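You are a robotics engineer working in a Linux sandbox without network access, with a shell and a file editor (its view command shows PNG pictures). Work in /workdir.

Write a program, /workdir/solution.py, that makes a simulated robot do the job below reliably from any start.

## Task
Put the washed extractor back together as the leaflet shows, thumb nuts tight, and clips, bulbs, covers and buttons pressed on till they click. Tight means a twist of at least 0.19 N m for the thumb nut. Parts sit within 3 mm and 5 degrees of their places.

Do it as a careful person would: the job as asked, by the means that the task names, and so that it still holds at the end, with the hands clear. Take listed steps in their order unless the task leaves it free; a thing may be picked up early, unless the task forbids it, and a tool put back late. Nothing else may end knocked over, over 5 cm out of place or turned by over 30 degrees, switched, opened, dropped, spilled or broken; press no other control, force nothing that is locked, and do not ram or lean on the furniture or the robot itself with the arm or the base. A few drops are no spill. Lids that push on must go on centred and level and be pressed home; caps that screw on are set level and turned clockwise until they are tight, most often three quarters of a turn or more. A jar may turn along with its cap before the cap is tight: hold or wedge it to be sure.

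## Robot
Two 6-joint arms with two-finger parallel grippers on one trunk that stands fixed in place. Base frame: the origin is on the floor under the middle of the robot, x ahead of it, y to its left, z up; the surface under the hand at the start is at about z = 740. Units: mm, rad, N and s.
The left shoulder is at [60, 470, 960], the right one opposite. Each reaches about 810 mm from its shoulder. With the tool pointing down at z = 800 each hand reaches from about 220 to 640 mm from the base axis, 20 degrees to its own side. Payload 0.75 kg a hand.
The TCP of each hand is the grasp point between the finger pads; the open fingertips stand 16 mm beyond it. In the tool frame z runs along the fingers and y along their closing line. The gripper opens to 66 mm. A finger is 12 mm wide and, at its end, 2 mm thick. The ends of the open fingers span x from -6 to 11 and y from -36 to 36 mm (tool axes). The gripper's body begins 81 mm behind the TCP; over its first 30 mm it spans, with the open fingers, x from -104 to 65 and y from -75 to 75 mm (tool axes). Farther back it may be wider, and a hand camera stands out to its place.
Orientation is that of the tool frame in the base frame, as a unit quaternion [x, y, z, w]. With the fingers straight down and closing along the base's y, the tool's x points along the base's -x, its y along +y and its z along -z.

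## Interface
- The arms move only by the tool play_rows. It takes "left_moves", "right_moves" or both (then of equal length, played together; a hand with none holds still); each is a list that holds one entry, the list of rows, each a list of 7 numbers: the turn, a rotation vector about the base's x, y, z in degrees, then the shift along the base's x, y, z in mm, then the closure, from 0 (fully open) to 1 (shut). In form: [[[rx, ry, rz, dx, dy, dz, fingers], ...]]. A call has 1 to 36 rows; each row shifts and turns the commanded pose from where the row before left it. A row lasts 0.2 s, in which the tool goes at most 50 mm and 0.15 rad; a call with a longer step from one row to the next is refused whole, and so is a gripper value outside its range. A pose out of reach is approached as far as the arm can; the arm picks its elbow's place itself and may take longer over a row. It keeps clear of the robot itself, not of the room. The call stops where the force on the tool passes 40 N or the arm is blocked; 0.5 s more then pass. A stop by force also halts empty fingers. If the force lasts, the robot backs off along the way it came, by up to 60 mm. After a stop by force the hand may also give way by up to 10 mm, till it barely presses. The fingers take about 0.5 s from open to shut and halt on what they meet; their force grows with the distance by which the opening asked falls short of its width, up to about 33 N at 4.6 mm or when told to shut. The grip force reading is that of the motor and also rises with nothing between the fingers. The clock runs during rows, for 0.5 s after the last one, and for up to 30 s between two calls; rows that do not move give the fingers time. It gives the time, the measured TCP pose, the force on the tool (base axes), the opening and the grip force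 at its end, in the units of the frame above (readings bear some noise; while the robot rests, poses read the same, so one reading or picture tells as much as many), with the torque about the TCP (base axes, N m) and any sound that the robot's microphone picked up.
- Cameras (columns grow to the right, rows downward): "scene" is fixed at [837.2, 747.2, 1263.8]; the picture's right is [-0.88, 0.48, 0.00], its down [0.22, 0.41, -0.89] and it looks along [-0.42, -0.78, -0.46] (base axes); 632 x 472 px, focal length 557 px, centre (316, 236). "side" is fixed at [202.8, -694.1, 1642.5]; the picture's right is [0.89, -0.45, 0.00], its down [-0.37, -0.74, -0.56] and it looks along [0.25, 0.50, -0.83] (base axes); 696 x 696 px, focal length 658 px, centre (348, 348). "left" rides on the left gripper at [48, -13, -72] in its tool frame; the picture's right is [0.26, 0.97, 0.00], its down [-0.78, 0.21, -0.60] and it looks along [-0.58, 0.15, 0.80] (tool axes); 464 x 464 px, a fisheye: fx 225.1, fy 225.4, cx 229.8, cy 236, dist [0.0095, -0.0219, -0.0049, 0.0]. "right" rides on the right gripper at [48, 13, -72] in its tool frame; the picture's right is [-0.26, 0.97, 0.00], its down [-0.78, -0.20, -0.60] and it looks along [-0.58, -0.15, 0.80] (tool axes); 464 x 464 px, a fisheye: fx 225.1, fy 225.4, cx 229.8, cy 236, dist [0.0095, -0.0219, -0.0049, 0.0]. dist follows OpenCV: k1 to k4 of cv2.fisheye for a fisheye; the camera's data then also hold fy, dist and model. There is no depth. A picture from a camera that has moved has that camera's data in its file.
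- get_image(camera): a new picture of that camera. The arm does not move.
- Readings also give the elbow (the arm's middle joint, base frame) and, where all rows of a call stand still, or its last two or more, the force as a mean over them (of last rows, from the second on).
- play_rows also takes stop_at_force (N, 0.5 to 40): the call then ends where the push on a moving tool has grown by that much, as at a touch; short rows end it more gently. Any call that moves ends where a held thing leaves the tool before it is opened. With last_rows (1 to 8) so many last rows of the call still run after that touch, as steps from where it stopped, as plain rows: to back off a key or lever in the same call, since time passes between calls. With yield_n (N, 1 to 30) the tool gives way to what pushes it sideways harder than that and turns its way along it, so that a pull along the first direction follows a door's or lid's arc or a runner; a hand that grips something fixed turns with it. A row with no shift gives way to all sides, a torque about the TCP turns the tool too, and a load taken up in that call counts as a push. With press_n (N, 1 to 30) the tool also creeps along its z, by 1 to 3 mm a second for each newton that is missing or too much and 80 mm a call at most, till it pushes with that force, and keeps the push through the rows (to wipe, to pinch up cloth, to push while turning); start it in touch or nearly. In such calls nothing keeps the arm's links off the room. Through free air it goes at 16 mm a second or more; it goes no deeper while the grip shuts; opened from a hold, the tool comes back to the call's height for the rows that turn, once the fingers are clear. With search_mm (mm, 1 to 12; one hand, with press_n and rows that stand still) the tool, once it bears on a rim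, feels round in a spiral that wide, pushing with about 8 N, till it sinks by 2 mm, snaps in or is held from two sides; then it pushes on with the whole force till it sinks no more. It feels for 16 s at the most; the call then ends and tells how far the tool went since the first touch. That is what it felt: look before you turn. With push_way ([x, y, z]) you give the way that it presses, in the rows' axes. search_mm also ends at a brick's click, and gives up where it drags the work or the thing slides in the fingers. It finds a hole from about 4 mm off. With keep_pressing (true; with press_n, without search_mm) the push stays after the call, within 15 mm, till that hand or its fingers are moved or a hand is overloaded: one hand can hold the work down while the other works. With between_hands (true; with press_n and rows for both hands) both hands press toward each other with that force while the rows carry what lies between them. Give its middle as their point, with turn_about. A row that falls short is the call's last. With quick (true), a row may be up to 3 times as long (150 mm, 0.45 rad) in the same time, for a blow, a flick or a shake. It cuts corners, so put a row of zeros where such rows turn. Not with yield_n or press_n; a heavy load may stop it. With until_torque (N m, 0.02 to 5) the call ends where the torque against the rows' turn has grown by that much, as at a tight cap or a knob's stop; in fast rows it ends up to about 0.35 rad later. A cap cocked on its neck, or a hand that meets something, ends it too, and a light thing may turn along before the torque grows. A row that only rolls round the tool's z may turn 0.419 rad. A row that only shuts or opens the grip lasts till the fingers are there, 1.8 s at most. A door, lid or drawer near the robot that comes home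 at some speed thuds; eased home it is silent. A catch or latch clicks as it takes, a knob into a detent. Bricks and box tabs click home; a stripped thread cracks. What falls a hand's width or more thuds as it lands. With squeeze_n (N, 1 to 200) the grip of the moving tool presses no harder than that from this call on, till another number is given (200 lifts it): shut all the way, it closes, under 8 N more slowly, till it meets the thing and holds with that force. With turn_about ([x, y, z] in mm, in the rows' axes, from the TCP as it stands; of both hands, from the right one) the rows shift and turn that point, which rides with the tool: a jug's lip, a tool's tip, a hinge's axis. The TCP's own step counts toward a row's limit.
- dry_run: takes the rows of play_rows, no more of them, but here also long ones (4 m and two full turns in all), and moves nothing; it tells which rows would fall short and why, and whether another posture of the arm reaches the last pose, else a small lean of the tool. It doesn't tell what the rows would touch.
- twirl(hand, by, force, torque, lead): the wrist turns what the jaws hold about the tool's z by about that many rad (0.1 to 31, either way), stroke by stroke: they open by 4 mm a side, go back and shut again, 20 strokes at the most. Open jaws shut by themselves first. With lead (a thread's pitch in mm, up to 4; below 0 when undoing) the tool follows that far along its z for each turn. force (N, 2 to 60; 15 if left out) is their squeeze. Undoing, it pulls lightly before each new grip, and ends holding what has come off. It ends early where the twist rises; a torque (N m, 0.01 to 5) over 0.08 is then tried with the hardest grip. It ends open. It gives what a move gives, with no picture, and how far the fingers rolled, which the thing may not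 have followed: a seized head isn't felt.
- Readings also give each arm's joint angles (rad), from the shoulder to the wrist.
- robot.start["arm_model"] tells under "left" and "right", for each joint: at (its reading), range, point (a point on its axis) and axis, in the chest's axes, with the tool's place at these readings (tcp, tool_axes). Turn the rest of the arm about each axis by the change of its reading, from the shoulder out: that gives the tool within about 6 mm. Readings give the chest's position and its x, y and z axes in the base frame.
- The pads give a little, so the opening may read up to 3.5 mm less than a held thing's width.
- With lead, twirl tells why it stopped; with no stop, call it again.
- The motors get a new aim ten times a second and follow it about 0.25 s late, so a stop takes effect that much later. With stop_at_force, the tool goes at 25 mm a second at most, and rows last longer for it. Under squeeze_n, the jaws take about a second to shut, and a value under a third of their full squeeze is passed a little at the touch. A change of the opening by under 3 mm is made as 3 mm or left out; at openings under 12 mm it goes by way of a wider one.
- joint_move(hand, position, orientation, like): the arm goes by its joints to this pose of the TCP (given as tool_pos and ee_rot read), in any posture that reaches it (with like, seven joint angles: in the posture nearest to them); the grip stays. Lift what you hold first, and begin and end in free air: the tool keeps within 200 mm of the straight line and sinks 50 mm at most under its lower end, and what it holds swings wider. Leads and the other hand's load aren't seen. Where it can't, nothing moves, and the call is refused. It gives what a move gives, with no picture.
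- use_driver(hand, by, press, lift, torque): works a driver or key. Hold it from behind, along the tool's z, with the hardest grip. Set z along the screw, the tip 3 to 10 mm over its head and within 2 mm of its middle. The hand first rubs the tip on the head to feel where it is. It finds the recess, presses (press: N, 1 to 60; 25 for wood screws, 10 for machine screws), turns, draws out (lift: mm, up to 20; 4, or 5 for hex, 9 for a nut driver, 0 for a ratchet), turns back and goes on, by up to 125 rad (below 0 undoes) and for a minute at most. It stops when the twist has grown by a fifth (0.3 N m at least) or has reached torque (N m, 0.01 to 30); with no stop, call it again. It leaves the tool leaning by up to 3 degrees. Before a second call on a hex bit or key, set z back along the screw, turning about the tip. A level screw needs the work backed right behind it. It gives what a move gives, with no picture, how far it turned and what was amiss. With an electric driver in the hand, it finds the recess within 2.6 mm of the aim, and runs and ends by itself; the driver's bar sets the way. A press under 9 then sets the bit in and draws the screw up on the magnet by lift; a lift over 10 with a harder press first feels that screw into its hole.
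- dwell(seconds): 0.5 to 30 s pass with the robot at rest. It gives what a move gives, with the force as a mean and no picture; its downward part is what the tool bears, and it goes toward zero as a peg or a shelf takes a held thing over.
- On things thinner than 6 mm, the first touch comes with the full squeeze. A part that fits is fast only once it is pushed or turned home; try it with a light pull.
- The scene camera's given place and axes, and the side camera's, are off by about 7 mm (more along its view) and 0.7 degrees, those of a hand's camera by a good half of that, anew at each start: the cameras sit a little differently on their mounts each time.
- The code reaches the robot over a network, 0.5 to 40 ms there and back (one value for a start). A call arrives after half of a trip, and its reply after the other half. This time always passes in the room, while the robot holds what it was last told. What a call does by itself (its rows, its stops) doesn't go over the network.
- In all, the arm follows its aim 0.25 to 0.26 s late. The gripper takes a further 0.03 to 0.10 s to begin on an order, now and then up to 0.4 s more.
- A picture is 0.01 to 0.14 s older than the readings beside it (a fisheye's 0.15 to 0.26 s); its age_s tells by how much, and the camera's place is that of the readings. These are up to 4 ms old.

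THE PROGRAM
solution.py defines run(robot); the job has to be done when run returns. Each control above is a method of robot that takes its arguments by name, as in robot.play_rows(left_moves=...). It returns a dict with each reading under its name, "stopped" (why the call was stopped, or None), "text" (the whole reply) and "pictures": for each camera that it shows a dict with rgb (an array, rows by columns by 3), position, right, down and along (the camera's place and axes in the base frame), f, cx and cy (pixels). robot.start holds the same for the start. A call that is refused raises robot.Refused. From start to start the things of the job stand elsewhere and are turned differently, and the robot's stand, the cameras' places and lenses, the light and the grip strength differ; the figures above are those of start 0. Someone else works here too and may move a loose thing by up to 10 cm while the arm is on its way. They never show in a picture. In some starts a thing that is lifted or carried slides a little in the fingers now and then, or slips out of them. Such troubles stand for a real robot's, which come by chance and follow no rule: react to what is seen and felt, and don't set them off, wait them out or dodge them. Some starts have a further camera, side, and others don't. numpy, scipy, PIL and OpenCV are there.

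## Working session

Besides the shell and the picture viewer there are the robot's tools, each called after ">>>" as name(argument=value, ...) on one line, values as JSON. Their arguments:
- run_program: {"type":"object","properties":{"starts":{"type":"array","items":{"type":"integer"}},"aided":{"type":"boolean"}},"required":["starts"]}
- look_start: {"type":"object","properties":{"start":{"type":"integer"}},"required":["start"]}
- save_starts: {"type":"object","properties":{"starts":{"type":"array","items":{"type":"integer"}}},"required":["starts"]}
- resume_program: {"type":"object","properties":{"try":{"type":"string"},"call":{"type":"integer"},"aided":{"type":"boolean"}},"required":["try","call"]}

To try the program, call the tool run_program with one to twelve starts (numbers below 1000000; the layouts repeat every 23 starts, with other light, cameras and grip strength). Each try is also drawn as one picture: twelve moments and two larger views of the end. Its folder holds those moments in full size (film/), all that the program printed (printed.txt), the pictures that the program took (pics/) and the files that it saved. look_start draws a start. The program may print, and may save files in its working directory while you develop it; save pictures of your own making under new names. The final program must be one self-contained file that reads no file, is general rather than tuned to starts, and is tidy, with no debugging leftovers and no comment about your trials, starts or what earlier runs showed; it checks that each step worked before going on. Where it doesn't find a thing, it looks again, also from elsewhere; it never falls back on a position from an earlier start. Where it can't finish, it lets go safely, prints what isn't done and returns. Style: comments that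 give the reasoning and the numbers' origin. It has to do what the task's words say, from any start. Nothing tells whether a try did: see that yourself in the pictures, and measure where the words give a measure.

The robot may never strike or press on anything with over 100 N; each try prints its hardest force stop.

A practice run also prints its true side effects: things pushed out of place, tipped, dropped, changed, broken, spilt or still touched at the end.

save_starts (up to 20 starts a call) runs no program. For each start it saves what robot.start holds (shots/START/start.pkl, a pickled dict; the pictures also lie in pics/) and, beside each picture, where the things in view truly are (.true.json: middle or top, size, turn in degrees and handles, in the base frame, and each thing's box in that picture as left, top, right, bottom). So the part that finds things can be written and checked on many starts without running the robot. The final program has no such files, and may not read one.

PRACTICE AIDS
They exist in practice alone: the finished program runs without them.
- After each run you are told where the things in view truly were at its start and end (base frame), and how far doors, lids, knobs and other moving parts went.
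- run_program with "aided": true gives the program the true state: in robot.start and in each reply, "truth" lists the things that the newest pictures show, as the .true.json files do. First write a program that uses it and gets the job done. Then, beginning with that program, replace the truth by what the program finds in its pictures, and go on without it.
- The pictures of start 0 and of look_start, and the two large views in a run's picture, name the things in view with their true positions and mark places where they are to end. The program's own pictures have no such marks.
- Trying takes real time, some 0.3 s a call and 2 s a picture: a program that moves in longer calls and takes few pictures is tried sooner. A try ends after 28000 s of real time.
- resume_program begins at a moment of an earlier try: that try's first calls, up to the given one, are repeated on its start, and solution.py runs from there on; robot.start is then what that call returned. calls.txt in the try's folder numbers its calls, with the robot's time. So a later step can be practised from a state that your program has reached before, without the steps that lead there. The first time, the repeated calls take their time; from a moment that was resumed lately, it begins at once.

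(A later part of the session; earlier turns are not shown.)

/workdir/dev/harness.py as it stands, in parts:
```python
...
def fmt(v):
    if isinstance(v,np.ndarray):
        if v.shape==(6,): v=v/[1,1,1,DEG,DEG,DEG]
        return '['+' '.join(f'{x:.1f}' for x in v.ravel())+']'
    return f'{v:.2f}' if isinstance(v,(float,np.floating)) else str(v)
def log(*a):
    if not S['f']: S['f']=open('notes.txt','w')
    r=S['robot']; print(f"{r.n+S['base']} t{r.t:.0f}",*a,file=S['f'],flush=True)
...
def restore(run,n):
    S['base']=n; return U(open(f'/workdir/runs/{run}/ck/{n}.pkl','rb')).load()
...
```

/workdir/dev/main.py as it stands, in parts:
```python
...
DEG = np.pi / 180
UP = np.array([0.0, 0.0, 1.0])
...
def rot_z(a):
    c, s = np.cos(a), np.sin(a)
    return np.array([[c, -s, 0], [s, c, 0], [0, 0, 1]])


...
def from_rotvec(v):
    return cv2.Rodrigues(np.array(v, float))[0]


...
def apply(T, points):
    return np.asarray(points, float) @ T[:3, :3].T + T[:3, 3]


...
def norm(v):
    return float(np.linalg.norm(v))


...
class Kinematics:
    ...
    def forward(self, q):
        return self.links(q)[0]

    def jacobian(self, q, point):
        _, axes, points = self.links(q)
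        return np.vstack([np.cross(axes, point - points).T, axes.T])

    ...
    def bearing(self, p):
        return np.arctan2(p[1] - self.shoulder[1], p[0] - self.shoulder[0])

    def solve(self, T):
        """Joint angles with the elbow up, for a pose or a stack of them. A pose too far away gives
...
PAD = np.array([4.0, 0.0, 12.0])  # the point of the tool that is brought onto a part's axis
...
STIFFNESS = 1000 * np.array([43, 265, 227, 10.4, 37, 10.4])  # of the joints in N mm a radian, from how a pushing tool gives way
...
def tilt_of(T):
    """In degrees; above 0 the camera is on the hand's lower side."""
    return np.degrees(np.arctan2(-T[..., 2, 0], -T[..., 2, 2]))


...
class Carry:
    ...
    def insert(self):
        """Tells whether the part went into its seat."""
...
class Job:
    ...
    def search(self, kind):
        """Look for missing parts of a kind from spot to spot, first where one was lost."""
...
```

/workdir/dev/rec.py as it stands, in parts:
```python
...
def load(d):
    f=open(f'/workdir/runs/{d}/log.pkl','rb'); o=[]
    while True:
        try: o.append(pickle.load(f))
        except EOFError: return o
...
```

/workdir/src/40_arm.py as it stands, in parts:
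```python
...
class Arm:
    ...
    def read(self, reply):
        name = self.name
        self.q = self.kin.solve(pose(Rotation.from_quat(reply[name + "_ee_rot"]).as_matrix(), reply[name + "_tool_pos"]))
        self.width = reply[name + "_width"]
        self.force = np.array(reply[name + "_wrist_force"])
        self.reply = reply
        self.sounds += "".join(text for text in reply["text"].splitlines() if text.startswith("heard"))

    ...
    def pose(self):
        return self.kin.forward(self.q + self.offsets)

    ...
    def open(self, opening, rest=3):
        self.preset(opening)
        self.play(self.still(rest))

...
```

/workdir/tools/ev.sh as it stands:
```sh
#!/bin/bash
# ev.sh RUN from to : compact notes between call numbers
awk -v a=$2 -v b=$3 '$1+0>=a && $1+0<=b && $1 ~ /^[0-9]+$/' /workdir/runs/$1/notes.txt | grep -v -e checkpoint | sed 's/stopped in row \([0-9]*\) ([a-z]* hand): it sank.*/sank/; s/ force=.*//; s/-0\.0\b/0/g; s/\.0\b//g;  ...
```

>>> run_program(starts=[3,4,9,12,22,8], aided=true)

```text
start 3: the program ran to its end; ended at 2030 s after 1364 calls; force stops 0; side effects: none; picture: runs/015_start3/film.png
truly, at the start (base frame, mm): countertop extractor middle [465.0, -79.0, 773.0], turned -90.0 degrees; fan impeller middle [352.0, 300.0, 758.0], turned -90.0 degrees; fan guard middle [387.0, -457.0, 754.0], turned -90.0 degrees; charcoal filter middle [570.0, 300.0, 755.0], turned -90.0 degrees; grease filter middle [570.0, 185.0, 755.0], turned -90.0 degrees; charcoal filter middle [569.0, -344.0, 755.0], turned -90.0 degrees; grease filter middle [570.0, -459.0, 755.0], turned -90.0 degrees; grease cup middle [462.0, 310.0, 760.0], turned -90.0 degrees; thumb nut middle [470.0, 210.0, 751.0], turned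 -90.0 degrees; thumb nut middle [470.0, -369.0, 751.0], turned -90.0 degrees; thumb nut middle [314.0, -375.0, 751.0], turned -90.0 degrees; filter clip middle [470.0, 152.0, 753.0], turned -90.0 degrees; plug-in bulb middle [680.0, 366.0, 748.0], turned 22.0 degrees; lamp cover middle [474.0, 404.0, 757.0], turned 99.0 degrees; filter clip middle [294.0, -182.0, 749.0], turned 146.0 degrees; plug-in bulb middle [263.0, -395.0, 748.0], turned 96.0 degrees
truly, at the end (base frame, mm): countertop extractor middle [459.0, -83.0, 773.0], turned -91.0 degrees; fan impeller middle [491.0, -84.0, 770.0], turned -132.0 degrees; fan guard middle [492.0, -83.0, 802.0], turned -91.0 degrees; charcoal filter middle [492.0, 38.0, 771.0], turned -91.0 degrees; grease filter middle [495.0, 36.0, 796.0], turned -91.0 degrees; charcoal filter middle [487.0, -203.0, 771.0], turned -91.0 degrees; grease filter middle [490.0, -204.0, 796.0], turned -91.0 degrees; grease cup middle [374.0, -144.0, 790.0], turned 89.0 degrees; thumb nut middle [556.0, -85.0, 803.0], turned 160.0 degrees; thumb nut middle [491.0, -84.0, 781.0], turned -85.0 degrees; thumb nut middle [426.0, -83.0, 803.0], turned -148.0 degrees; filter clip middle [428.0, 37.0, 802.0], turned -107.0 degrees; plug-in bulb middle [379.0, 66.0, 807.0], turned -48.0 degrees; lamp cover middle [379.0, 66.0, 810.0], turned 69.0 degrees; filter clip middle [424.0, -203.0, 802.0], turned 131.0 degrees; plug-in bulb middle [373.0, -230.0, 807.0], turned 72.0 degrees
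END []

start 4: the program ran to its end; ended at 2206 s after 1561 calls; force stops 0; side effects: none; picture: runs/015_start4/film.png
truly, at the start (base frame, mm): countertop extractor middle [462.0, 10.0, 773.0], turned -90.0 degrees; fan impeller middle [352.0, 400.0, 758.0], turned -90.0 degrees; fan guard middle [380.0, -366.0, 754.0], turned -92.0 degrees; charcoal filter middle [557.0, 382.0, 755.0], turned 92.0 degrees; grease filter middle [570.0, 285.0, 755.0], turned -90.0 degrees; charcoal filter middle [567.0, -260.0, 755.0], turned -92.0 degrees; grease filter middle [563.0, -375.0, 755.0], turned -92.0 degrees; grease cup middle [704.0, 429.0, 756.0], turned 22.0 degrees; thumb nut middle [469.0, 340.0, 751.0], turned 159.0 degrees; thumb nut middle [466.0, -282.0, 751.0], turned -92.0 degrees; thumb nut middle [269.0, -152.0, 747.0], turned -17.0 degrees; filter clip middle [470.0, 252.0, 753.0], turned -90.0 degrees; plug-in bulb middle [296.0, -29.0, 748.0], turned -160.0 degrees; lamp cover middle [337.0, 252.0, 761.0], turned -90.0 degrees; filter clip middle [294.0, -85.0, 749.0], turned -91.0 degrees; plug-in bulb middle [610.0, 36.0, 748.0], turned 161.0 degrees
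truly, at the end (base frame, mm): countertop extractor middle [443.0, 22.0, 773.0], turned -88.0 degrees; fan impeller middle [476.0, 23.0, 770.0], turned 53.0 degrees; fan guard middle [476.0, 22.0, 802.0], turned 92.0 degrees; charcoal filter middle [469.0, 142.0, 771.0], turned 92.0 degrees; grease filter middle [469.0, 141.0, 796.0], turned -88.0 degrees; charcoal filter middle [479.0, -97.0, 771.0], turned -88.0 degrees; grease filter middle [479.0, -96.0, 796.0], turned -88.0 degrees; grease cup middle [361.0, -42.0, 790.0], turned -88.0 degrees; thumb nut middle [475.0, 23.0, 781.0], turned 152.0 degrees; thumb nut middle [410.0, 20.0, 803.0], turned -134.0 degrees; thumb nut middle [540.0, 25.0, 803.0], turned -23.0 degrees; filter clip middle [406.0, 140.0, 802.0], turned -103.0 degrees; plug-in bulb middle [366.0, -130.0, 807.0], turned 18.0 degrees; lamp cover middle [355.0, 166.0, 810.0], turned -73.0 degrees; filter clip middle [415.0, -100.0, 802.0], turned -104.0 degrees; plug-in bulb middle [355.0, 166.0, 807.0], turned -91.0 degrees
END []

start 9: the program ran to its end; ended at 2841 s after 1916 calls; force stops 6, the hardest at 40 N; side effects: none; picture: runs/015_start9/film.png
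truly, at the start (base frame, mm): countertop extractor middle [533.0, -148.0, 773.0], turned -89.0 degrees; fan impeller middle [402.0, 250.0, 758.0], turned -90.0 degrees; fan guard middle [437.0, -522.0, 754.0], turned -90.0 degrees; charcoal filter middle [620.0, 250.0, 755.0], turned -90.0 degrees; grease filter middle [620.0, 135.0, 755.0], turned -90.0 degrees; charcoal filter middle [620.0, -410.0, 755.0], turned -90.0 degrees; grease filter middle [620.0, -525.0, 755.0], turned -90.0 degrees; grease cup middle [605.0, 392.0, 756.0], turned -103.0 degrees; thumb nut middle [503.0, 197.0, 751.0], turned 168.0 degrees; thumb nut middle [469.0, -427.0, 751.0], turned -81.0 degrees; thumb nut middle [585.0, -630.0, 747.0], turned 178.0 degrees; filter clip middle [329.0, 36.0, 749.0], turned 121.0 degrees; plug-in bulb middle [340.0, 347.0, 748.0], turned -109.0 degrees; lamp cover middle [368.0, -75.0, 757.0], turned -67.0 degrees; filter clip middle [318.0, -447.0, 749.0], turned -154.0 degrees; plug-in bulb middle [317.0, -526.0, 748.0], turned -42.0 degrees
truly, at the end (base frame, mm): countertop extractor middle [553.0, -132.0, 773.0], turned -90.0 degrees; fan impeller middle [585.0, -132.0, 770.0], turned 176.0 degrees; fan guard middle [585.0, -131.0, 802.0], turned -90.0 degrees; charcoal filter middle [583.0, -12.0, 771.0], turned -90.0 degrees; grease filter middle [328.0, -13.0, 751.0], turned -75.0 degrees; charcoal filter middle [584.0, -250.0, 771.0], turned -90.0 degrees; grease filter middle [586.0, -251.0, 796.0], turned -89.0 degrees; grease cup middle [471.0, -194.0, 790.0], turned -89.0 degrees; thumb nut middle [650.0, -131.0, 803.0], turned 117.0 degrees; thumb nut middle [520.0, -132.0, 803.0], turned -91.0 degrees; thumb nut middle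 [585.0, -131.0, 781.0], turned -162.0 degrees; filter clip middle [519.0, -12.0, 802.0], turned 112.0 degrees; plug-in bulb middle [469.0, 16.0, 807.0], turned -148.0 degrees; lamp cover middle [469.0, 16.0, 810.0], turned -87.0 degrees; filter clip middle [521.0, -252.0, 802.0], turned -123.0 degrees; plug-in bulb middle [471.0, -280.0, 807.0], turned -4.0 degrees
END ['no grease filter is in sight and in reach']

start 12: the program ran to its end; ended at 2853 s after 2103 calls; force stops 0; side effects: none; picture: runs/015_start12/film.png
truly, at the start (base frame, mm): countertop extractor middle [516.0, 6.0, 773.0], turned -93.0 degrees; fan impeller middle [398.0, 395.0, 758.0], turned -89.0 degrees; fan guard middle [437.0, -372.0, 754.0], turned -90.0 degrees; charcoal filter middle [616.0, 398.0, 755.0], turned -89.0 degrees; grease filter middle [617.0, 283.0, 755.0], turned -89.0 degrees; charcoal filter middle [620.0, -260.0, 755.0], turned -90.0 degrees; grease filter middle [591.0, -368.0, 755.0], turned -73.0 degrees; grease cup middle [507.0, 406.0, 760.0], turned -89.0 degrees; thumb nut middle [509.0, 330.0, 751.0], turned -37.0 degrees; thumb nut middle [520.0, -285.0, 751.0], turned -90.0 degrees; thumb nut middle [346.0, -167.0, 747.0], turned 63.0 degrees; filter clip middle [518.0, 248.0, 753.0], turned -89.0 degrees; plug-in bulb middle [639.0, 504.0, 748.0], turned 4.0 degrees; lamp cover middle [459.0, 506.0, 757.0], turned 103.0 degrees; filter clip middle [765.0, -390.0, 749.0], turned -25.0 degrees; plug-in bulb middle [325.0, -400.0, 748.0], turned 43.0 degrees
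truly, at the end (base frame, mm): countertop extractor middle [486.0, -31.0, 773.0], turned -99.0 degrees; fan impeller middle [518.0, -36.0, 770.0], turned 68.0 degrees; fan guard middle [517.0, -36.0, 802.0], turned 80.0 degrees; charcoal filter middle [536.0, 84.0, 771.0], turned -99.0 degrees; grease filter middle [536.0, 83.0, 796.0], turned -99.0 degrees; charcoal filter middle [496.0, -155.0, 771.0], turned -99.0 degrees; grease filter middle [497.0, -152.0, 796.0], turned -99.0 degrees; grease cup middle [394.0, -76.0, 790.0], turned -99.0 degrees; thumb nut middle [518.0, -36.0, 781.0], turned -149.0 degrees; thumb nut middle [454.0, -25.0, 803.0], turned -102.0 degrees; thumb nut middle [582.0, -46.0, 803.0], turned 151.0 degrees; filter clip middle [473.0, 93.0, 802.0], turned -98.0 degrees; plug-in bulb middle [429.0, 129.0, 807.0], turned -48.0 degrees; lamp cover middle [429.0, 129.0, 810.0], turned 65.0 degrees; filter clip middle [434.0, -143.0, 802.0], turned -82.0 degrees; plug-in bulb middle [380.0, -163.0, 807.0], turned 67.0 degrees
END []

start 22: the program ran to its end; ended at 2690 s after 1812 calls; force stops 5, the hardest at 40 N; side effects: extractor charcoal l on the floor; extractor grease l on the floor; picture: runs/015_start22/film.png
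truly, at the start (base frame, mm): countertop extractor middle [545.0, -142.0, 773.0], turned -88.0 degrees; fan impeller middle [446.0, 257.0, 758.0], turned -97.0 degrees; fan guard middle [493.0, -552.0, 754.0], turned -89.0 degrees; charcoal filter middle [670.0, 250.0, 755.0], turned -90.0 degrees; grease filter middle [670.0, 135.0, 755.0], turned -90.0 degrees; charcoal filter middle [673.0, -435.0, 755.0], turned -89.0 degrees; grease filter middle [676.0, -550.0, 755.0], turned -89.0 degrees; grease cup middle [566.0, 280.0, 760.0], turned -22.0 degrees; thumb nut middle [564.0, 130.0, 751.0], turned -136.0 degrees; thumb nut middle [537.0, -442.0, 751.0], turned -23.0 degrees; thumb nut middle [380.0, -475.0, 747.0], turned 127.0 degrees; filter clip middle [660.0, 356.0, 749.0], turned -130.0 degrees; plug-in bulb middle [533.0, 341.0, 748.0], turned -55.0 degrees; lamp cover middle [424.0, 101.0, 761.0], turned -122.0 degrees; filter clip middle [582.0, -402.0, 753.0], turned 0.0 degrees; plug-in bulb middle [704.0, -176.0, 748.0], turned 43.0 degrees
truly, at the end (base frame, mm): countertop extractor middle [557.0, -129.0, 773.0], turned -92.0 degrees; fan impeller middle [589.0, -131.0, 770.0], turned 20.0 degrees; fan guard middle [588.0, -131.0, 802.0], turned -93.0 degrees; charcoal filter middle [205.0, -317.0, 11.0], turned 80.0 degrees; grease filter middle [302.0, -197.0, 11.0], turned -16.0 degrees; charcoal filter middle [583.0, -252.0, 771.0], turned -92.0 degrees; grease filter middle [583.0, -249.0, 796.0], turned -92.0 degrees; grease cup middle [470.0, -187.0, 790.0], turned -92.0 degrees; thumb nut middle [654.0, -133.0, 803.0], turned 178.0 degrees; thumb nut middle [589.0, -131.0, 781.0], turned -7.0 degrees; thumb nut middle [524.0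, -128.0, 803.0], turned 108.0 degrees; filter clip middle [529.0, -8.0, 802.0], turned -163.0 degrees; plug-in bulb middle [480.0, 21.0, 807.0], turned -124.0 degrees; lamp cover middle [480.0, 21.0, 810.0], turned -123.0 degrees; filter clip middle [520.0, -248.0, 802.0], turned -32.0 degrees; plug-in bulb middle [469.0, -274.0, 807.0], turned 38.0 degrees
END ['no charcoal filter is in sight and in reach', 'no grease filter is in sight and in reach']

start 8: the program ran to its end; ended at 2432 s after 1630 calls; force stops 1, the hardest at 40 N; side effects: none; picture: runs/015_start8/film.png
truly, at the start (base frame, mm): countertop extractor middle [455.0, -64.0, 773.0], turned 6.0 degrees; fan impeller middle [440.0, 350.0, 758.0], turned -14.0 degrees; fan guard middle [387.0, -422.0, 754.0], turned -90.0 degrees; charcoal filter middle [570.0, 350.0, 755.0], turned -90.0 degrees; grease filter middle [570.0, 235.0, 755.0], turned -90.0 degrees; charcoal filter middle [570.0, -310.0, 755.0], turned -90.0 degrees; grease filter middle [570.0, -425.0, 755.0], turned -90.0 degrees; grease cup middle [519.0, 465.0, 756.0], turned -159.0 degrees; thumb nut middle [480.0, 232.0, 751.0], turned -16.0 degrees; thumb nut middle [470.0, -335.0, 751.0], turned -90.0 degrees; thumb nut middle [314.0, -340.0, 751.0], turned -90.0 degrees; filter clip middle [344.0, 123.0, 749.0], turned -162.0 degrees; plug-in bulb middle [307.0, 471.0, 748.0], turned -142.0 degrees; lamp cover middle [424.0, 114.0, 757.0], turned -79.0 degrees; filter clip middle [580.0, -530.0, 749.0], turned -73.0 degrees; plug-in bulb middle [262.0, -244.0, 748.0], turned 89.0 degrees
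truly, at the end (base frame, mm): countertop extractor middle [477.0, -73.0, 773.0], turned 1.0 degrees; fan impeller middle [477.0, -41.0, 770.0], turned 136.0 degrees; fan guard middle [477.0, -40.0, 802.0], turned 0.0 degrees; charcoal filter middle [596.0, -39.0, 771.0], turned 1.0 degrees; grease filter middle [356.0, -41.0, 796.0], turned -180.0 degrees; charcoal filter middle [356.0, -43.0, 771.0], turned -179.0 degrees; grease filter middle [596.0, -41.0, 796.0], turned -179.0 degrees; grease cup middle [540.0, -155.0, 790.0], turned 0.0 degrees; thumb nut middle [476.0, 24.0, 807.0], turned -166.0 degrees; thumb nut middle [477.0, -41.0, 781.0], turned -102.0 degrees; thumb nut middle [478.0, -106.0, 803.0], turned -44.0 degrees; filter clip middle [598.0, -105.0, 802.0], turned 167.0 degrees; plug-in bulb middle [626.0, -155.0, 808.0], turned -75.0 degrees; lamp cover middle [424.0, 114.0, 757.0], turned -79.0 degrees; filter clip middle [358.0, -107.0, 802.0], turned -28.0 degrees; plug-in bulb middle [330.0, -157.0, 807.0], turned 13.0 degrees
END ["the bulb doesn't click", "the lamp cover doesn't click"]
```

```bash
cd /workdir && cat > tools/sum.sh <<'E'
#!/bin/bash
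# sum.sh RUNPREFIX : events per try
for d in /workdir/runs/$1_*; do echo -n "$(basename $d | sed 's/.*start//') [$(tail -1 $d/notes.txt | cut -d' ' -f2)]: "; grep -h -E "SETBACK|FAILED|thud|left the|AGAIN|SLIDE|heard: pop|crack| search |N, over|force on|blocked|fell short" $d/notes.txt | sed -E 's/ t[0-9]+ +/ /; s/- SETBACK +why=//; s/the //g; s/no good grip on/NG/; s/ filter//; s/.heard://; s/ search .*/ search/; s/stopped in row [0-9]+ \([a-z]+ hand\)://; s/shift=//; s/\.[0-9]//g' | cut -c1-${2:-44} | awk '{$1=$1; k=$0; sub(/^[0-9]+ /,"",k); if (k==last) {n++} else {if(n)printf "x%d",n+1; n=0; printf "; %s",$0}; last=k} END{if(n)printf "x%d",n+1}'; echo; done
E
chmod +x tools/sum.sh; tools/sum.sh 015
```

```text
12 [t2853]: ; 702 > held thing left toolx8; 1217 charcoal doesn't go inx4; 1714 bulb has moved; 1901 - SLIDE [-65 29 0]; 1912 > arm was blockedx11; 1927 - SLIDE [-38 17 0]; 1936 > arm was blockedx13; 2013 - SLIDE [67 -14 0]; 2024 > arm was blockedx11; 2039 - SLIDE [33 -18 0]x3; 2071 > arm was blockedx27
22 [t2690]: ; 1049 FAILED no charcoal is in sight and in r; 1106 grease isn't where it was; 1109 r searchx3; 1119 l searchx2; 1126 r searchx3; 1136 l searchx3; 1146 r searchx3; 1156 l search; 1160 r search; 1164 l searchx2; 1171 r searchx2; 1178 l search; 1204 grease isn't where it was; 1207 r searchx4; 1220 l search; 1224 r search; 1228 l search; 1232 r searchx2; 1239 l search; 1243 r searchx2; 1250 l searchx2; 1257 r search; 1261 l search; 1265 r searchx2; 1272 l searchx2; 1279 r search; 1283 l searchx7; 1301 FAILED no grease is in sight and in rea; 1357 > force on tool passed its limit at 40; 1362 r AGAIN tilt=270; 1462 - SLIDE [-97 -56 0]; 1480 > thud, thud; 1744 > force on tool passed its limit at 40; 1749 r AGAIN tilt=07; 1764 - SLIDE [84 54 0]; 1782 > force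 on tool passed its limit at 40x3; 1788 > held thing left tool; 1793 - SLIDE [20 19 -0]
3 [t2030]: ; 97 impeller has moved
4 [t2206]: ; 813 > held thing left toolx12; 1260 - SLIDE [-70 -15 0]; 1272 > arm was blockedx15; 1521 - SLIDE [65 6 0]; 1531 > arm was blockedx25
8 [t2432]: ; 348 guard has moved; 817 charcoal doesn't go inx2; 999 grease doesn't go inx2; 1266 r AGAIN tilt=270x2; 1304 r AGAIN tilt=-280; 1324 > force on tool passed its limit at 40; 1329 FAILED bulb doesn't click; 1359 r AGAIN tilt=00x3; 1425 FAILED lamp cover doesn't click
9 [t2841]: ; 120 green button isn't where it was; 146 impeller isn't where it was; 149 r search; 1055 charcoal isn't where it was; 1058 r search; 1062 l search; 1066 charcoal has moved; 1073 charcoal isn't where it was; 1077 l searchx3; 1193 grease isn't where it was; 1196 r search; 1200 l search; 1204 r search; 1208 l searchx2; 1215 r search; 1219 l search; 1223 r search; 1227 l searchx2; 1234 r searchx2; 1241 l searchx2; 1248 r search; 1252 l search; 1256 r search; 1260 l search; 1264 r search; 1268 l search; 1272 r search; 1276 l search; 1280 r search; 1284 l search; 1288 r search; 1292 l search; 1296 r search; 1300 l search; 1300 FAILED no grease is in sight and in rea; 1355 > force on tool passed its limit at 40; 1360 r AGAIN tilt=270; 1372 > force on tool passed its limit at 40; 1377 r AGAIN tilt=270; 1503 > force on tool passed its limit at 40; 1508 l AGAIN tilt=150x2; 1625 > force on tool passed its limit at 40; 1630 grease cup isn't where it was; 1633 r search; 1637 l searchx2; 1644 r search; 1648 l search; 1652 grease cup has moved; 1753 grease cup doesn't go in; 1815 > force on tool passed its limit at 40; 1817 NG red button; 1827 > force on tool passed its limit at 40; 1829 NG red button; 1857 green button has moved
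```

```bash
cd /workdir && python3 - <<'E'
import re,glob
for d in sorted(glob.glob('runs/015_*')):
    out=[];cur=None
    for l in open(d+'/notes.txt'):
        if ' MOVE ' in l: name=l.split('MOVE ')[1][:5]; tilt=re.search(r'tilts=\[\S+ (\S+)\]',l)[1]; first=True; snap=False
        if 'AGAIN' in l: tilt=l.split('=')[1].strip(); first=True; snap=False
        if 'snap' in l: snap=True
        if ' pressed ' in l or ' relaxed ' in l:
            if first: out.append(f' | {name}{float(tilt):.0f}:'); first=False
            at=[float(x) for x in re.search(r'at=\[(.*?)\]',l)[1].split()]; F=[float(x) for x in re.search(r'F=\[(.*?)\]',l)[1].split()]
            out.append((re.search(r'by=(\d+)',l)[1]+('*' if snap else '') if 'pressed' in l else 'r')+f'({(at[0]**2+at[1]**2)**.5:.0f},{at[2]:.0f}'+(f',F{F[2]:.0f})' if 'pressed' in l else ')'))
    print(d[-7:],''.join(out))
E
```

```text
start12  | clip 0:20*(1,-3,F18)r(1,-2) | clip 40:20*(2,-2,F30)r(2,-2) | bulb 0:20(0,-2,F22)27*(1,-5,F24)r(1,-4) | bulb 0:20*(1,-1,F19)r(1,-1) | lamp 0:20*(1,-6,F23)r(1,-6) | lamp 0:20*(1,-2,F21)r(2,-2) | red b8:20*(1,-4,F16)r(1,-3) | green-35:20*(3,-7,F27)r(3,-6) | yello-0:20*(1,-4,F17)r(1,-4)
start22  | clip 0:20*(1,-2,F19)r(1,-2) | clip 27:20(1,-2,F14)27(6,-6,F22)33(6,-6,F3)r(6,-6) | clip 27:20(2,-0,F14)27*(5,-4,F21)r(6,-4) | bulb 15:20(1,-4,F16)27*(1,-6,F26)r(1,-6) | bulb 0:20(1,-0,F16)27*(1,-2,F22)r(1,-2) | lamp 0:20*(0,-3,F17)r(1,-3) | lamp 15:20*(1,-2,F23)r(1,-2) | red b0:20*(1,-2,F16)r(1,-2) | green0:20*(1,-2,F18)r(1,-2) | yello21:20(3,-3,F14)27(9,-8,F21)33(8,-7,F-0)r(8,-7) | yello0:20*(0,-1,F20)r(0,-1)
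_start3  | clip 0:20(1,-2,F18)27*(1,-4,F24)r(1,-4) | clip 0:20*(1,-2,F19)r(0,-1) | bulb 0:20(1,0,F21)27*(1,-1,F26)r(2,-1) | bulb 0:20(0,0,F20)27*(1,-1,F28)r(1,-1) | lamp 0:20*(1,-1,F23)r(1,-1) | lamp 0:20*(3,-2,F20)r(3,-2) | red b15:20*(1,-3,F13)r(1,-3) | green8:20*(1,-3,F17)r(1,-2) | yello0:r(2,-4)
_start4  | clip 0:20*(1,-2,F20)r(1,-2) | clip 0:20*(1,-2,F19)r(2,-1) | bulb 0:20(1,-0,F23)27*(2,-1,F26)r(2,-1) | bulb -0:20(2,-1,F21)27*(2,-2,F26)r(3,-2) | lamp 0:20*(4,-2,F21)r(4,-2) | lamp -0:20*(2,-2,F18)r(2,-2) | red b-0:20*(1,-3,F17)r(1,-3) | green-0:20*(1,-2,F18)r(1,-2) | yello-0:20*(1,-3,F18)r(1,-3)
_start8  | clip 0:20*(1,-1,F20)r(1,-1) | clip 27:r(2,-1) | bulb 0:20(2,0,F20)27*(2,-1,F22)r(2,-1) | bulb 27:20(2,1,F20)27(4,-2,F22)33(8,-4,F30)r(8,-4) | bulb 27:20(2,1,F16)27(5,-1,F24)33(10,-3,F27)r(10,-3) | bulb 27:20(3,0,F18)27(5,-1,F25)33(10,-4,F30)r(10,-3) | bulb -28:20(2,1,F19)27(6,-2,F23)33(9,-2,F0)r(9,-2) | lamp 0:20(4,0,F28)27(3,-1,F29)33(3,-4,F36)r(3,-4) | lamp 0:20(2,0,F21)27(2,-0,F27)33(2,-1,F29)r(2,-2) | lamp 0:20(3,-1,F24)27(3,-3,F26)33(4,-9,F32)r(4,-9) | lamp 0:20(1,-0,F25)27(1,-0,F33)33(1,-1,F35)r(1,-1) | red b0:20*(1,-4,F18)r(1,-4) | green0:20*(1,-3,F17)r(1,-3) | yello0:20*(1,-4,F16)r(1,-4)
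_start9  | clip 0:20*(0,-1,F18)r(1,-1) | clip 27:20(1,-1,F16)27(4,-2,F22)33(3,-3,F3)r(3,-3) | clip 27:20(2,1,F15)27(8,-4,F18)33(8,-5,F2)r(8,-5) | clip 27:r(3,-2) | bulb 0:20*(1,-0,F24)r(2,-0) | bulb 15:20(2,-0,F19)27(4,-3,F21)33(5,-3,F1)r(5,-3) | bulb 15:20(2,-1,F19)27(4,-3,F22)33(4,-3,F26)r(4,-2) | bulb 15:20(2,-0,F21)27*(2,-2,F23)r(2,-2) | lamp 0:20*(2,-4,F27)r(2,-4) | lamp 21:20*(2,-1,F22)r(2,-2) | red b0:20*(1,-2,F19)r(1,-2) | green8:20*(1,-2,F18)r(1,-2) | yello27:20*(0,-2,F13)r(0,-2)
```

```bash
cd /workdir && cat > dev/presses.py <<'E'
import sys; sys.path.insert(0,'/workdir/dev')
from harness import *
from rec import load
def calls(run):
    f=open(f'/workdir/runs/{run}/log.pkl','rb'); o=[]
    while True:
        try: n,kw,r,_=pickle.load(f); r.pop('pictures',None) if n!='start' else 0; o.append((n,kw,r))
        except EOFError: return o
def arms_of(run):
    n=min(int(os.path.basename(f)[:-4]) for f in glob.glob(f'/workdir/runs/{run}/ck/*.pkl')); return {a.name[0]:a for a in restore(run,n).arms}
if __name__=='__main__':
  rows=[]
  for run in sorted(glob.glob(f'/workdir/runs/{sys.argv[1]}_*')):
    run=os.path.basename(run); L=calls(run); A=arms_of(run); first=None
    for l in open(f'/workdir/runs/{run}/notes.txt'):
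        if ' pressed ' in l:
            n=int(l.split()[0]); a=A[l.split()[2]]; by=int(l.split('by=')[1].split()[0])
            if first is None: first=n-1
            a.read(L[first][2]); T0=a.pose; q0=a.q; F0=a.force; a.read(L[n][2]); T1=a.pose
            R=rot_z(a.kin.bearing(T0[:3,3])); d=R.T@(apply(T1,PAD)-apply(T0,PAD)); load=a.kin.jacobian(q0+a.offsets,apply(T0,PAD))[:3].T@(-by*UP)/STIFFNESS
            rows.append((round(abs(tilt_of(T0))),f"{run[9:]} {n} t{tilt_of(T0):.0f} r{norm((T0[:3,3]-a.kin.shoulder)[:2]):.0f} q5={q0[4]/DEG:.0f} by{by} d={fmt(d)} F0={fmt(R.T@F0)} F={fmt(R.T@a.force)} dq={fmt((a.q-q0)[[1,2,4]]/DEG)} cmd={fmt(load[[1,2,4]]/DEG)}"))
        elif 'relaxed' in l: first=None
  rows.sort(key=lambda r:-r[0]); print('\n'.join(r[1] for r in rows[:int(sys.argv[2])])); print('\n'.join(r[1] for r in rows[-40::8]))
E
python3 dev/presses.py 015 32
```

```text
12 1637 t41 r531 q5=83 by20 d=[-0.7 0.6 -4.4] F0=[-10.9 -3.6 1.8] F=[10.7 -8.0 30.0] dq=[-1.1 -0.5 -1.6] cmd=[2.2 1.2 -1.9]
12 1981 t-35 r514 q5=85 by20 d=[0.6 1.5 -6.2] F0=[-5.3 -0.4 1.4] F=[9.8 -5.8 27.4] dq=[-0.7 -0.4 -1.7] cmd=[2.2 1.1 -2.2]
8 1259 t29 r650 q5=42 by20 d=[-1.9 0.0 -0.1] F0=[0.1 -0.5 2.9] F=[14.5 1.0 19.7] dq=[-0.2 0.4 0.2] cmd=[2.8 1.9 3.0]
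8 1260 t29 r650 q5=42 by27 d=[-5.6 -0.2 -2.4] F0=[0.1 -0.5 2.9] F=[19.0 -0.2 21.7] dq=[-0.3 0.6 1.0] cmd=[3.8 2.6 4.1]
8 1261 t29 r650 q5=42 by33 d=[-9.6 -0.4 -5.2] F0=[0.1 -0.5 2.9] F=[21.3 0.0 29.7] dq=[-0.3 0.8 1.8] cmd=[4.7 3.2 5.0]
9 1353 t28 r652 q5=46 by20 d=[-2.5 -0.6 -2.2] F0=[-3.3 0.1 2.7] F=[19.7 -0.6 16.4] dq=[0.0 0.2 0.4] cmd=[2.8 1.9 2.9]
9 1354 t28 r652 q5=46 by27 d=[-5.3 -0.7 -3.9] F0=[-3.3 0.1 2.7] F=[28.4 -1.4 22.2] dq=[-0.2 0.8 0.5] cmd=[3.8 2.6 3.9]
9 1355 t28 r652 q5=46 by33 d=[-4.0 -0.2 -4.4] F0=[-3.3 0.1 2.7] F=[8.3 0.2 2.6] dq=[-0.1 0.7 0.1] cmd=[4.7 3.2 4.8]
9 1370 t28 r654 q5=47 by20 d=[-1.7 -0.0 -0.3] F0=[9.4 1.2 -0.6] F=[20.7 -0.8 15.4] dq=[-0.3 0.5 -0.0] cmd=[2.8 1.9 2.9]
9 1371 t28 r654 q5=47 by27 d=[-7.9 -0.3 -5.7] F0=[9.4 1.2 -0.6] F=[20.2 -0.4 18.3] dq=[-0.5 1.6 0.4] cmd=[3.8 2.6 4.0]
9 1372 t28 r654 q5=47 by33 d=[-8.1 -0.1 -5.9] F0=[9.4 1.2 -0.6] F=[5.9 0.0 1.9] dq=[-0.6 2.0 -0.1] cmd=[4.7 3.2 4.9]
22 1355 t27 r666 q5=49 by20 d=[-1.4 0.3 -1.7] F0=[4.0 0.9 1.4] F=[25.5 -0.3 14.2] dq=[-0.2 0.6 -0.3] cmd=[2.9 1.9 2.9]
22 1356 t27 r666 q5=49 by27 d=[-6.5 0.3 -5.9] F0=[4.0 0.9 1.4] F=[27.1 0.4 21.8] dq=[-0.5 1.7 -0.1] cmd=[3.9 2.6 3.9]
22 1357 t27 r666 q5=49 by33 d=[-6.4 0.0 -5.6] F0=[4.0 0.9 1.4] F=[5.1 0.5 2.9] dq=[-0.6 2.0 -0.4] cmd=[4.8 3.2 4.8]
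22 1371 t27 r655 q5=45 by20 d=[-1.8 0.1 -0.6] F0=[4.0 0.2 4.4] F=[16.3 0.6 14.4] dq=[-0.2 0.4 0.1] cmd=[2.8 1.9 2.9]
22 1372 t27 r655 q5=45 by27 d=[-5.5 0.1 -4.2] F0=[4.0 0.2 4.4] F=[23.7 1.0 20.7] dq=[-0.2 0.9 0.4] cmd=[3.8 2.6 3.9]
8 1273 t27 r648 q5=44 by20 d=[-1.7 -0.5 -0.6] F0=[2.9 0.3 4.0] F=[21.7 -0.1 15.9] dq=[-0.2 0.4 0.0] cmd=[2.8 1.9 2.9]
8 1274 t27 r648 q5=44 by27 d=[-4.5 -0.5 -2.2] F0=[2.9 0.3 4.0] F=[20.8 -0.0 23.6] dq=[-0.5 1.1 0.0] cmd=[3.8 2.6 3.9]
8 1275 t27 r648 q5=44 by33 d=[-9.4 -0.6 -4.4] F0=[2.9 0.3 4.0] F=[25.2 -1.0 27.2] dq=[-0.8 2.0 0.4] cmd=[4.6 3.1 4.7]
8 1297 t27 r648 q5=45 by20 d=[-2.3 -0.3 -1.0] F0=[2.3 -0.9 3.1] F=[8.8 -0.6 17.8] dq=[-0.0 0.1 0.6] cmd=[2.8 1.9 2.8]
8 1298 t27 r648 q5=45 by27 d=[-4.9 -0.4 -2.6] F0=[2.3 -0.9 3.1] F=[23.2 -0.4 24.7] dq=[-0.2 0.6 0.8] cmd=[3.8 2.6 3.8]
8 1299 t27 r648 q5=45 by33 d=[-10.1 -0.7 -5.1] F0=[2.3 -0.9 3.1] F=[16.0 -0.5 30.5] dq=[-0.2 0.6 2.3] cmd=[4.6 3.1 4.7]
9 1602 t25 r613 q5=48 by20 d=[-1.0 -0.2 -1.2] F0=[4.8 -3.2 4.9] F=[18.3 -5.5 22.1] dq=[0.0 -0.2 0.2] cmd=[2.6 1.8 2.0]
9 1910 t25 r661 q5=53 by20 d=[-1.1 -0.1 -4.1] F0=[-8.4 -0.9 2.1] F=[11.8 -0.2 13.1] dq=[0.1 0.4 -0.4] cmd=[2.9 1.9 2.6]
8 1322 t-23 r643 q5=52 by20 d=[-1.8 -0.6 -0.8] F0=[-5.3 -0.6 2.5] F=[17.8 1.1 18.8] dq=[-0.3 0.6 -0.2] cmd=[2.8 1.9 2.5]
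8 1323 t-23 r643 q5=52 by27 d=[-5.2 -1.6 -3.5] F0=[-5.3 -0.6 2.5] F=[19.7 0.7 22.7] dq=[-0.5 1.2 -0.0] cmd=[3.8 2.5 3.4]
8 1324 t-23 r643 q5=52 by33 d=[-7.7 -2.3 -3.8] F0=[-5.3 -0.6 2.5] F=[-6.6 -0.2 0.5] dq=[-0.8 1.7 0.2] cmd=[4.6 3.1 4.1]
22 1742 t19 r651 q5=63 by20 d=[-3.2 0.5 -4.1] F0=[-4.8 -0.1 -1.8] F=[26.9 -1.7 14.2] dq=[-0.1 0.9 -0.1] cmd=[2.8 1.8 2.0]
22 1743 t19 r651 q5=63 by27 d=[-9.2 1.7 -8.9] F0=[-4.8 -0.1 -1.8] F=[28.3 -1.4 21.1] dq=[-0.7 2.7 -0.3] cmd=[3.8 2.5 2.7]
22 1744 t19 r651 q5=63 by33 d=[-8.5 1.4 -8.4] F0=[-4.8 -0.1 -1.8] F=[10.4 1.3 -0.2] dq=[-1.0 3.2 -1.0] cmd=[4.6 3.0 3.3]
22 1417 t15 r614 q5=61 by20 d=[-1.2 -1.2 -6.7] F0=[1.4 -0.7 4.6] F=[15.7 -0.7 16.0] dq=[0.5 0.3 -0.4] cmd=[2.7 1.7 1.6]
22 1418 t15 r614 q5=61 by27 d=[-2.2 -0.7 -9.2] F0=[1.4 -0.7 4.6] F=[19.6 -0.2 26.1] dq=[0.6 0.5 -0.5] cmd=[3.6 2.3 2.1]
3 1220 t-1 r518 q5=67 by20 d=[0.5 0.4 -3.0] F0=[2.6 -0.6 2.5] F=[9.5 -0.1 20.1] dq=[0.0 0.6 -1.1] cmd=[2.2 1.4 -0.2]
8 1367 t-1 r418 q5=53 by27 d=[-0.1 -0.4 -1.1] F0=[-0.4 -1.0 5.7] F=[3.9 -1.3 27.2] dq=[-0.1 0.5 -0.8] cmd=[2.4 1.6 -0.2]
12 1815 t-0 r479 q5=62 by20 d=[0.2 0.3 -1.8] F0=[-2.6 0.3 3.3] F=[6.5 0.7 21.0] dq=[0.0 0.4 -0.7] cmd=[2.1 1.3 -0.2]
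3 1045 t-0 r458 q5=58 by20 d=[0.1 -0.3 -3.1] F0=[-0.4 0.0 2.5] F=[5.2 -0.6 17.7] dq=[0.3 0.2 -0.5] cmd=[2.0 1.2 -0.1]
4 1350 t0 r394 q5=51 by20 d=[-0.3 -0.0 -1.0] F0=[1.6 -1.3 2.6] F=[3.5 -2.4 20.9] dq=[0.0 0.2 -0.4] cmd=[1.7 1.1 -0.1]
```

```bash
cd /workdir && cat > /tmp/k.py <<'E'
import sys; sys.path.insert(0,'/workdir/dev')
from presses import *
D=[]
for run in sorted(glob.glob('/workdir/runs/015_*')):
    run=os.path.basename(run); L=calls(run); A=arms_of(run)
    for l in open(f'/workdir/runs/{run}/notes.txt'):
        if ' pressed ' in l or ' pull ' in l:
            n=int(l.split()[0]); a=A[l.split()[2]]
            if L[n][2]['stopped'] or L[n-1][2]['stopped']: continue
            # commanded pose: integrate from the last rebase
            k=n
            while k>0 and not (L[k][0]=='play_rows' and a.name+'_moves' in L[k][1] and (L[k][2]['stopped'] or 'now the measured' in L[k][2]['text'] or 'press_n' in L[k][1])): k-=1
            a.read(L[k][2]); C=a.kin.forward(a.q); st=[]
            for i in range(k+1,n+1):
                if L[i][0]=='play_rows' and a.name+'_moves' in L[i][1]:
                    for r in L[i][1][a.name+'_moves'][0]: C=pose(from_rotvec(np.array(r[:3])*DEG)@C[:3,:3],C[:3,3]+r[3:6])
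                if i>=n-1:
                    a.read(L[i][2]); W=np.r_[a.force,1000*np.array(L[i][2][a.name+'_wrist_torque'])]; T=a.kin.forward(a.q)
                    st.append((a.kin.solve(C)-a.q,a.kin.jacobian(a.q,T[:3,3]).T@W/1000,a.q,W))
            if len(st)==2: D.append((st[1][0]-st[0][0],st[1][1]-st[0][1],st[1][2],st[1][3]-st[0][3],st[1][0],st[1][1],'pull' in l,a.kin))
e=np.array([d[0] for d in D]); t=np.array([d[1] for d in D]); print(len(D))
for j in range(6):
    k=-(e[:,j]@t[:,j])/(e[:,j]@e[:,j]); print(j,'K',round(k,1),'rms tau',t[:,j].std().round(2),'res',(t[:,j]+k*e[:,j]).std().round(2))
X=np.linalg.lstsq(e,-t,rcond=None)[0]; print(X.T.round(0)); print((t+e@X).std(0).round(2)*10)
pickle.dump(D,open('/tmp/k.pkl','wb'))
E
python3 /tmp/k.py; tools/ev.sh 015_start4 1260 1285 | cut -c1-150; tools/ev.sh 015_start22 1462 1484 | cut -c1-150
```

```text
143
0 K 81.0 rms tau 1.84 res 0.54
1 K 230.8 rms tau 4.73 res 1.95
2 K 244.6 rms tau 3.86 res 2.47
3 K 49.9 rms tau 0.81 res 0.25
4 K 96.0 rms tau 1.78 res 1.04
5 K 6.2 rms tau 0.1 res 0.09
[[ 92.   0.  -5. -18.   2.  -8.]
 [  7. 196. 106.   8. -27.  48.]
 [ 20.  84. 114.  12.  61.  39.]
 [  2.   3.  -4.  50.   0.  20.]
 [ 15. -17.  42.   2.  87.   0.]
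 [  2.   1.  -1.   1.  -1.   6.]]
[ 5.2 14.8 15.3  2.1  8.   0.8]
1260 - SLIDE shift=[-70.4 -15 0]
1263 - body sup=0.99 n=156 off=[-1.4 2.8 -0.3 0 0 0]
1263 l inspect guard at=[0.6 0.4 1.2] want=0.00 sup=0.76 n=99 true=[479,25,802] y92 t0
1266 l grip off=[1.3 -1.2 1.3 -0.6 -0.2 0.3] missed=0.79 width=22.70 want=22
1267 l pull 
1268 l pull 
1269 l pull 
1270 l pull 
1271 l pull 
1272 > stopped in row 1 (left hand): the arm was blocked
1272 l pull 
1273 > stopped in row 2 (left hand): the arm was blocked
1273 l pull 
1274 > stopped in row 3 (left hand): the arm was blocked
1274 l pull 
1275 > stopped in row 3 (left hand): the arm was blocked
1275 l pull 
1276 > stopped in row 3 (left hand): the arm was blocked
1276 l pull 
1277 > stopped in row 3 (left hand): the arm was blocked
1277 l pull 
1278 > stopped in row 3 (left hand): the arm was blocked
1278 l pull 
1279 > stopped in row 3 (left hand): the arm was blocked
1279 l pull 
1280 > stopped in row 3 (left hand): the arm was blocked
1280 l pull 
1281 > stopped in row 3 (left hand): the arm was blocked
1281 l pull 
1282 > stopped in row 4 (left hand): the arm was blocked
1282 l pull 
1283 > stopped in row 4 (left hand): the arm was blocked
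1283 l pull 
1284 > stopped in row 4 (left hand): the arm was blocked
1284 l pull 
1285 > stopped in row 4 (left hand): the arm was blocked
1285 l pull 
1462 - SLIDE shift=[-97 -56 0]
1465 - body sup=0.99 n=173 off=[2.1 1 -0.3 0.1 0 0.1]
1465 r inspect guard at=[0.1 -0.5 0.4] want=0.00 sup=0.71 n=111 true=[593,-125,802] y-89 t0
1470 r grip off=[0.3 0.4 1.5 -0.2 0.5 0.3] missed=1.75 width=22.70 want=22
1471 r pull 
1472 r pull 
1473 r pull 
1474 r pull 
1475 r pull 
1476 r pull 
1477 r pull 
1478 r pull 
1479 r pull 
1480 > heard: thud, thud
1480 r pull 
1481 r pull 
1482 r pull 
1483 r pull 
1484 r pull 
```

```bash
cd /workdir && p(){ awk -v a=$2 -v b=$3 '$1>=a && $1<=b' runs/$1/notes.txt | grep -E " pull | > |slid|SLIDE" | cut -d' ' -f1,4- | sed 's/pull  //; s/ *stopped in row . (.* hand)://; s/\.[0-9]\([0-9]\) /./g' | cut -c1-130; }; p 015_start4 1260 1274; p 015_start4 1286 1295; p 015_start22 1462 1500;  p 015_start12 2013 2026
```

```text
1260 SLIDE  shift=[-70.4 -15.0 0.0]
1267 force=6.step=1.off=[-1.4 0.7 0.2] turn=[1.7 0.2 -1.7] F=[21.7 -4.9 -4.4]
1268 force=7.step=3.off=[-5.0 0.2 0.3] turn=[2.5 0.4 -2.7] F=[21.2 -2.3 -5.2]
1269 force=7.step=3.off=[-8.7 0.1 0.4] turn=[3.0 0.7 -3.3] F=[24.4 -3.1 -4.8]
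1270 force=8.step=4.off=[-12.9 -0.5 0.4] turn=[3.1 0.8 -3.7] F=[22.0 -0.2 -3.1]
1271 force=8.step=6.off=[-18.8 -1.7 0.6] turn=[3.5 1.0 -4.1] F=[24.0 -4.6 -7.3]
1272   > the arm was blocked
1272 force=8.step=4.off=[-23.4 -2.8 0.4] turn=[3.6 1.0 -4.3] F=[0.8 -4.1 0.8]
1273   > the arm was blocked
1273 force=9.step=4.off=[-27.7 -3.4 0.5] turn=[3.7 0.5 -4.1] F=[-0.1 -1.7 0.7]
1274   > the arm was blocked
1274 force=9.step=5.off=[-33.1 -4.0 0.6] turn=[3.8 0.9 -4.6] F=[-1.5 -0.4 -1.0]
1286   > the arm was blocked
1286 force=17.step=2.off=[-69.5 -5.5 1.8] turn=[6.9 0.4 -9.2] F=[0.9 -0.8 0.0]
1291 slid  by=[4.0 -65.7 -0.3 -0.0 0.0 -0.3] pulled=[-65.5 -6.0 -0.3]
1462 SLIDE  shift=[-97.0 -56.0 0.0]
1471 force=6.step=4.off=[-4.1 -2.7 0.4] turn=[0.1 0.2 -0.3] F=[20.6 12.5 -0.3]
1472 force=6.step=5.off=[-8.9 -5.5 0.7] turn=[0.2 0.4 -0.2] F=[22.5 14.0 -0.1]
1473 force=6.step=5.off=[-13.7 -8.6 1.1] turn=[0.2 0.3 -0.2] F=[21.6 14.4 -1.5]
1474 force=6.step=6.off=[-18.9 -11.9 0.7] turn=[0.3 0.3 -0.2] F=[20.2 13.3 -0.5]
1475 force=6.step=6.off=[-24.2 -15.3 1.1] turn=[0.1 0.4 -0.2] F=[19.6 12.9 -1.5]
1476 force=6.step=5.off=[-29.0 -18.6 1.1] turn=[0.2 0.3 -0.1] F=[20.6 12.4 -0.9]
1477 force=6.step=5.off=[-33.6 -21.9 1.3] turn=[0.2 0.3 -0.1] F=[20.6 13.2 -1.9]
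1478 force=6.step=6.off=[-38.8 -25.3 1.2] turn=[0.1 0.3 -0.1] F=[17.8 11.5 0.1]
1479 force=6.step=6.off=[-44.0 -28.6 1.6] turn=[0.3 0.4 0.0] F=[17.8 11.5 -0.5]
1480   > heard: thud, thud
1480 force=6.step=6.off=[-49.7 -32.4 1.9] turn=[0.1 0.5 -0.1] F=[19.5 13.2 -3.0]
1481 force=6.step=6.off=[-55.0 -35.7 2.0] turn=[0.2 0.4 -0.1] F=[18.1 10.1 -2.1]
1482 force=6.step=6.off=[-60.0 -39.5 1.8] turn=[0.2 0.4 -0.1] F=[17.9 9.8 -3.7]
1483 force=6.step=6.off=[-65.5 -42.7 2.3] turn=[0.3 0.7 0.1] F=[18.5 10.7 -7.7]
1484 force=5.step=6.off=[-70.6 -46.2 2.5] turn=[0.3 0.7 0.1] F=[17.7 11.2 -10.4]
1485 force=5.step=5.off=[-75.6 -49.3 2.5] turn=[0.2 0.5 0.1] F=[18.0 9.5 -8.8]
1486 force=5.step=6.off=[-81.2 -53.2 2.8] turn=[0.2 0.7 0.2] F=[17.7 10.5 -9.9]
1487 force=5.step=6.off=[-86.2 -56.8 2.8] turn=[0.2 0.6 0.2] F=[17.9 10.0 -10.6]
1488 force=5.step=6.off=[-91.7 -60.1 2.9] turn=[0.2 0.6 0.3] F=[17.6 11.8 -10.2]
1493 slid  by=[52.5 -85.7 -0.3 0.1 0.0 -7.7] pulled=[-84.6 -54.3 -0.3]
2013 SLIDE  shift=[67.8 -14.1 0.2]
2022 force=6.step=0.off=[0.9 0.7 -0.4] turn=[0.9 -0.0 -1.8] F=[-25.7 -8.3 5.9]
2023 force=7.step=0.off=[1.6 1.5 -0.6] turn=[1.0 0.0 -3.0] F=[-29.0 -7.9 7.2]
2024   > the arm was blocked
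2024 force=8.step=0.off=[2.3 1.7 -0.2] turn=[1.3 0.0 -3.3] F=[-4.4 -5.0 2.0]
2025   > the arm was blocked
2025 force=10.step=3.off=[5.7 1.8 -0.4] turn=[2.0 -0.4 -3.9] F=[-3.5 -3.7 2.2]
2026   > the arm was blocked
2026 force=10.step=0.off=[6.5 2.0 -0.5] turn=[2.1 -0.7 -4.6] F=[-3.0 -5.3 1.4]
```

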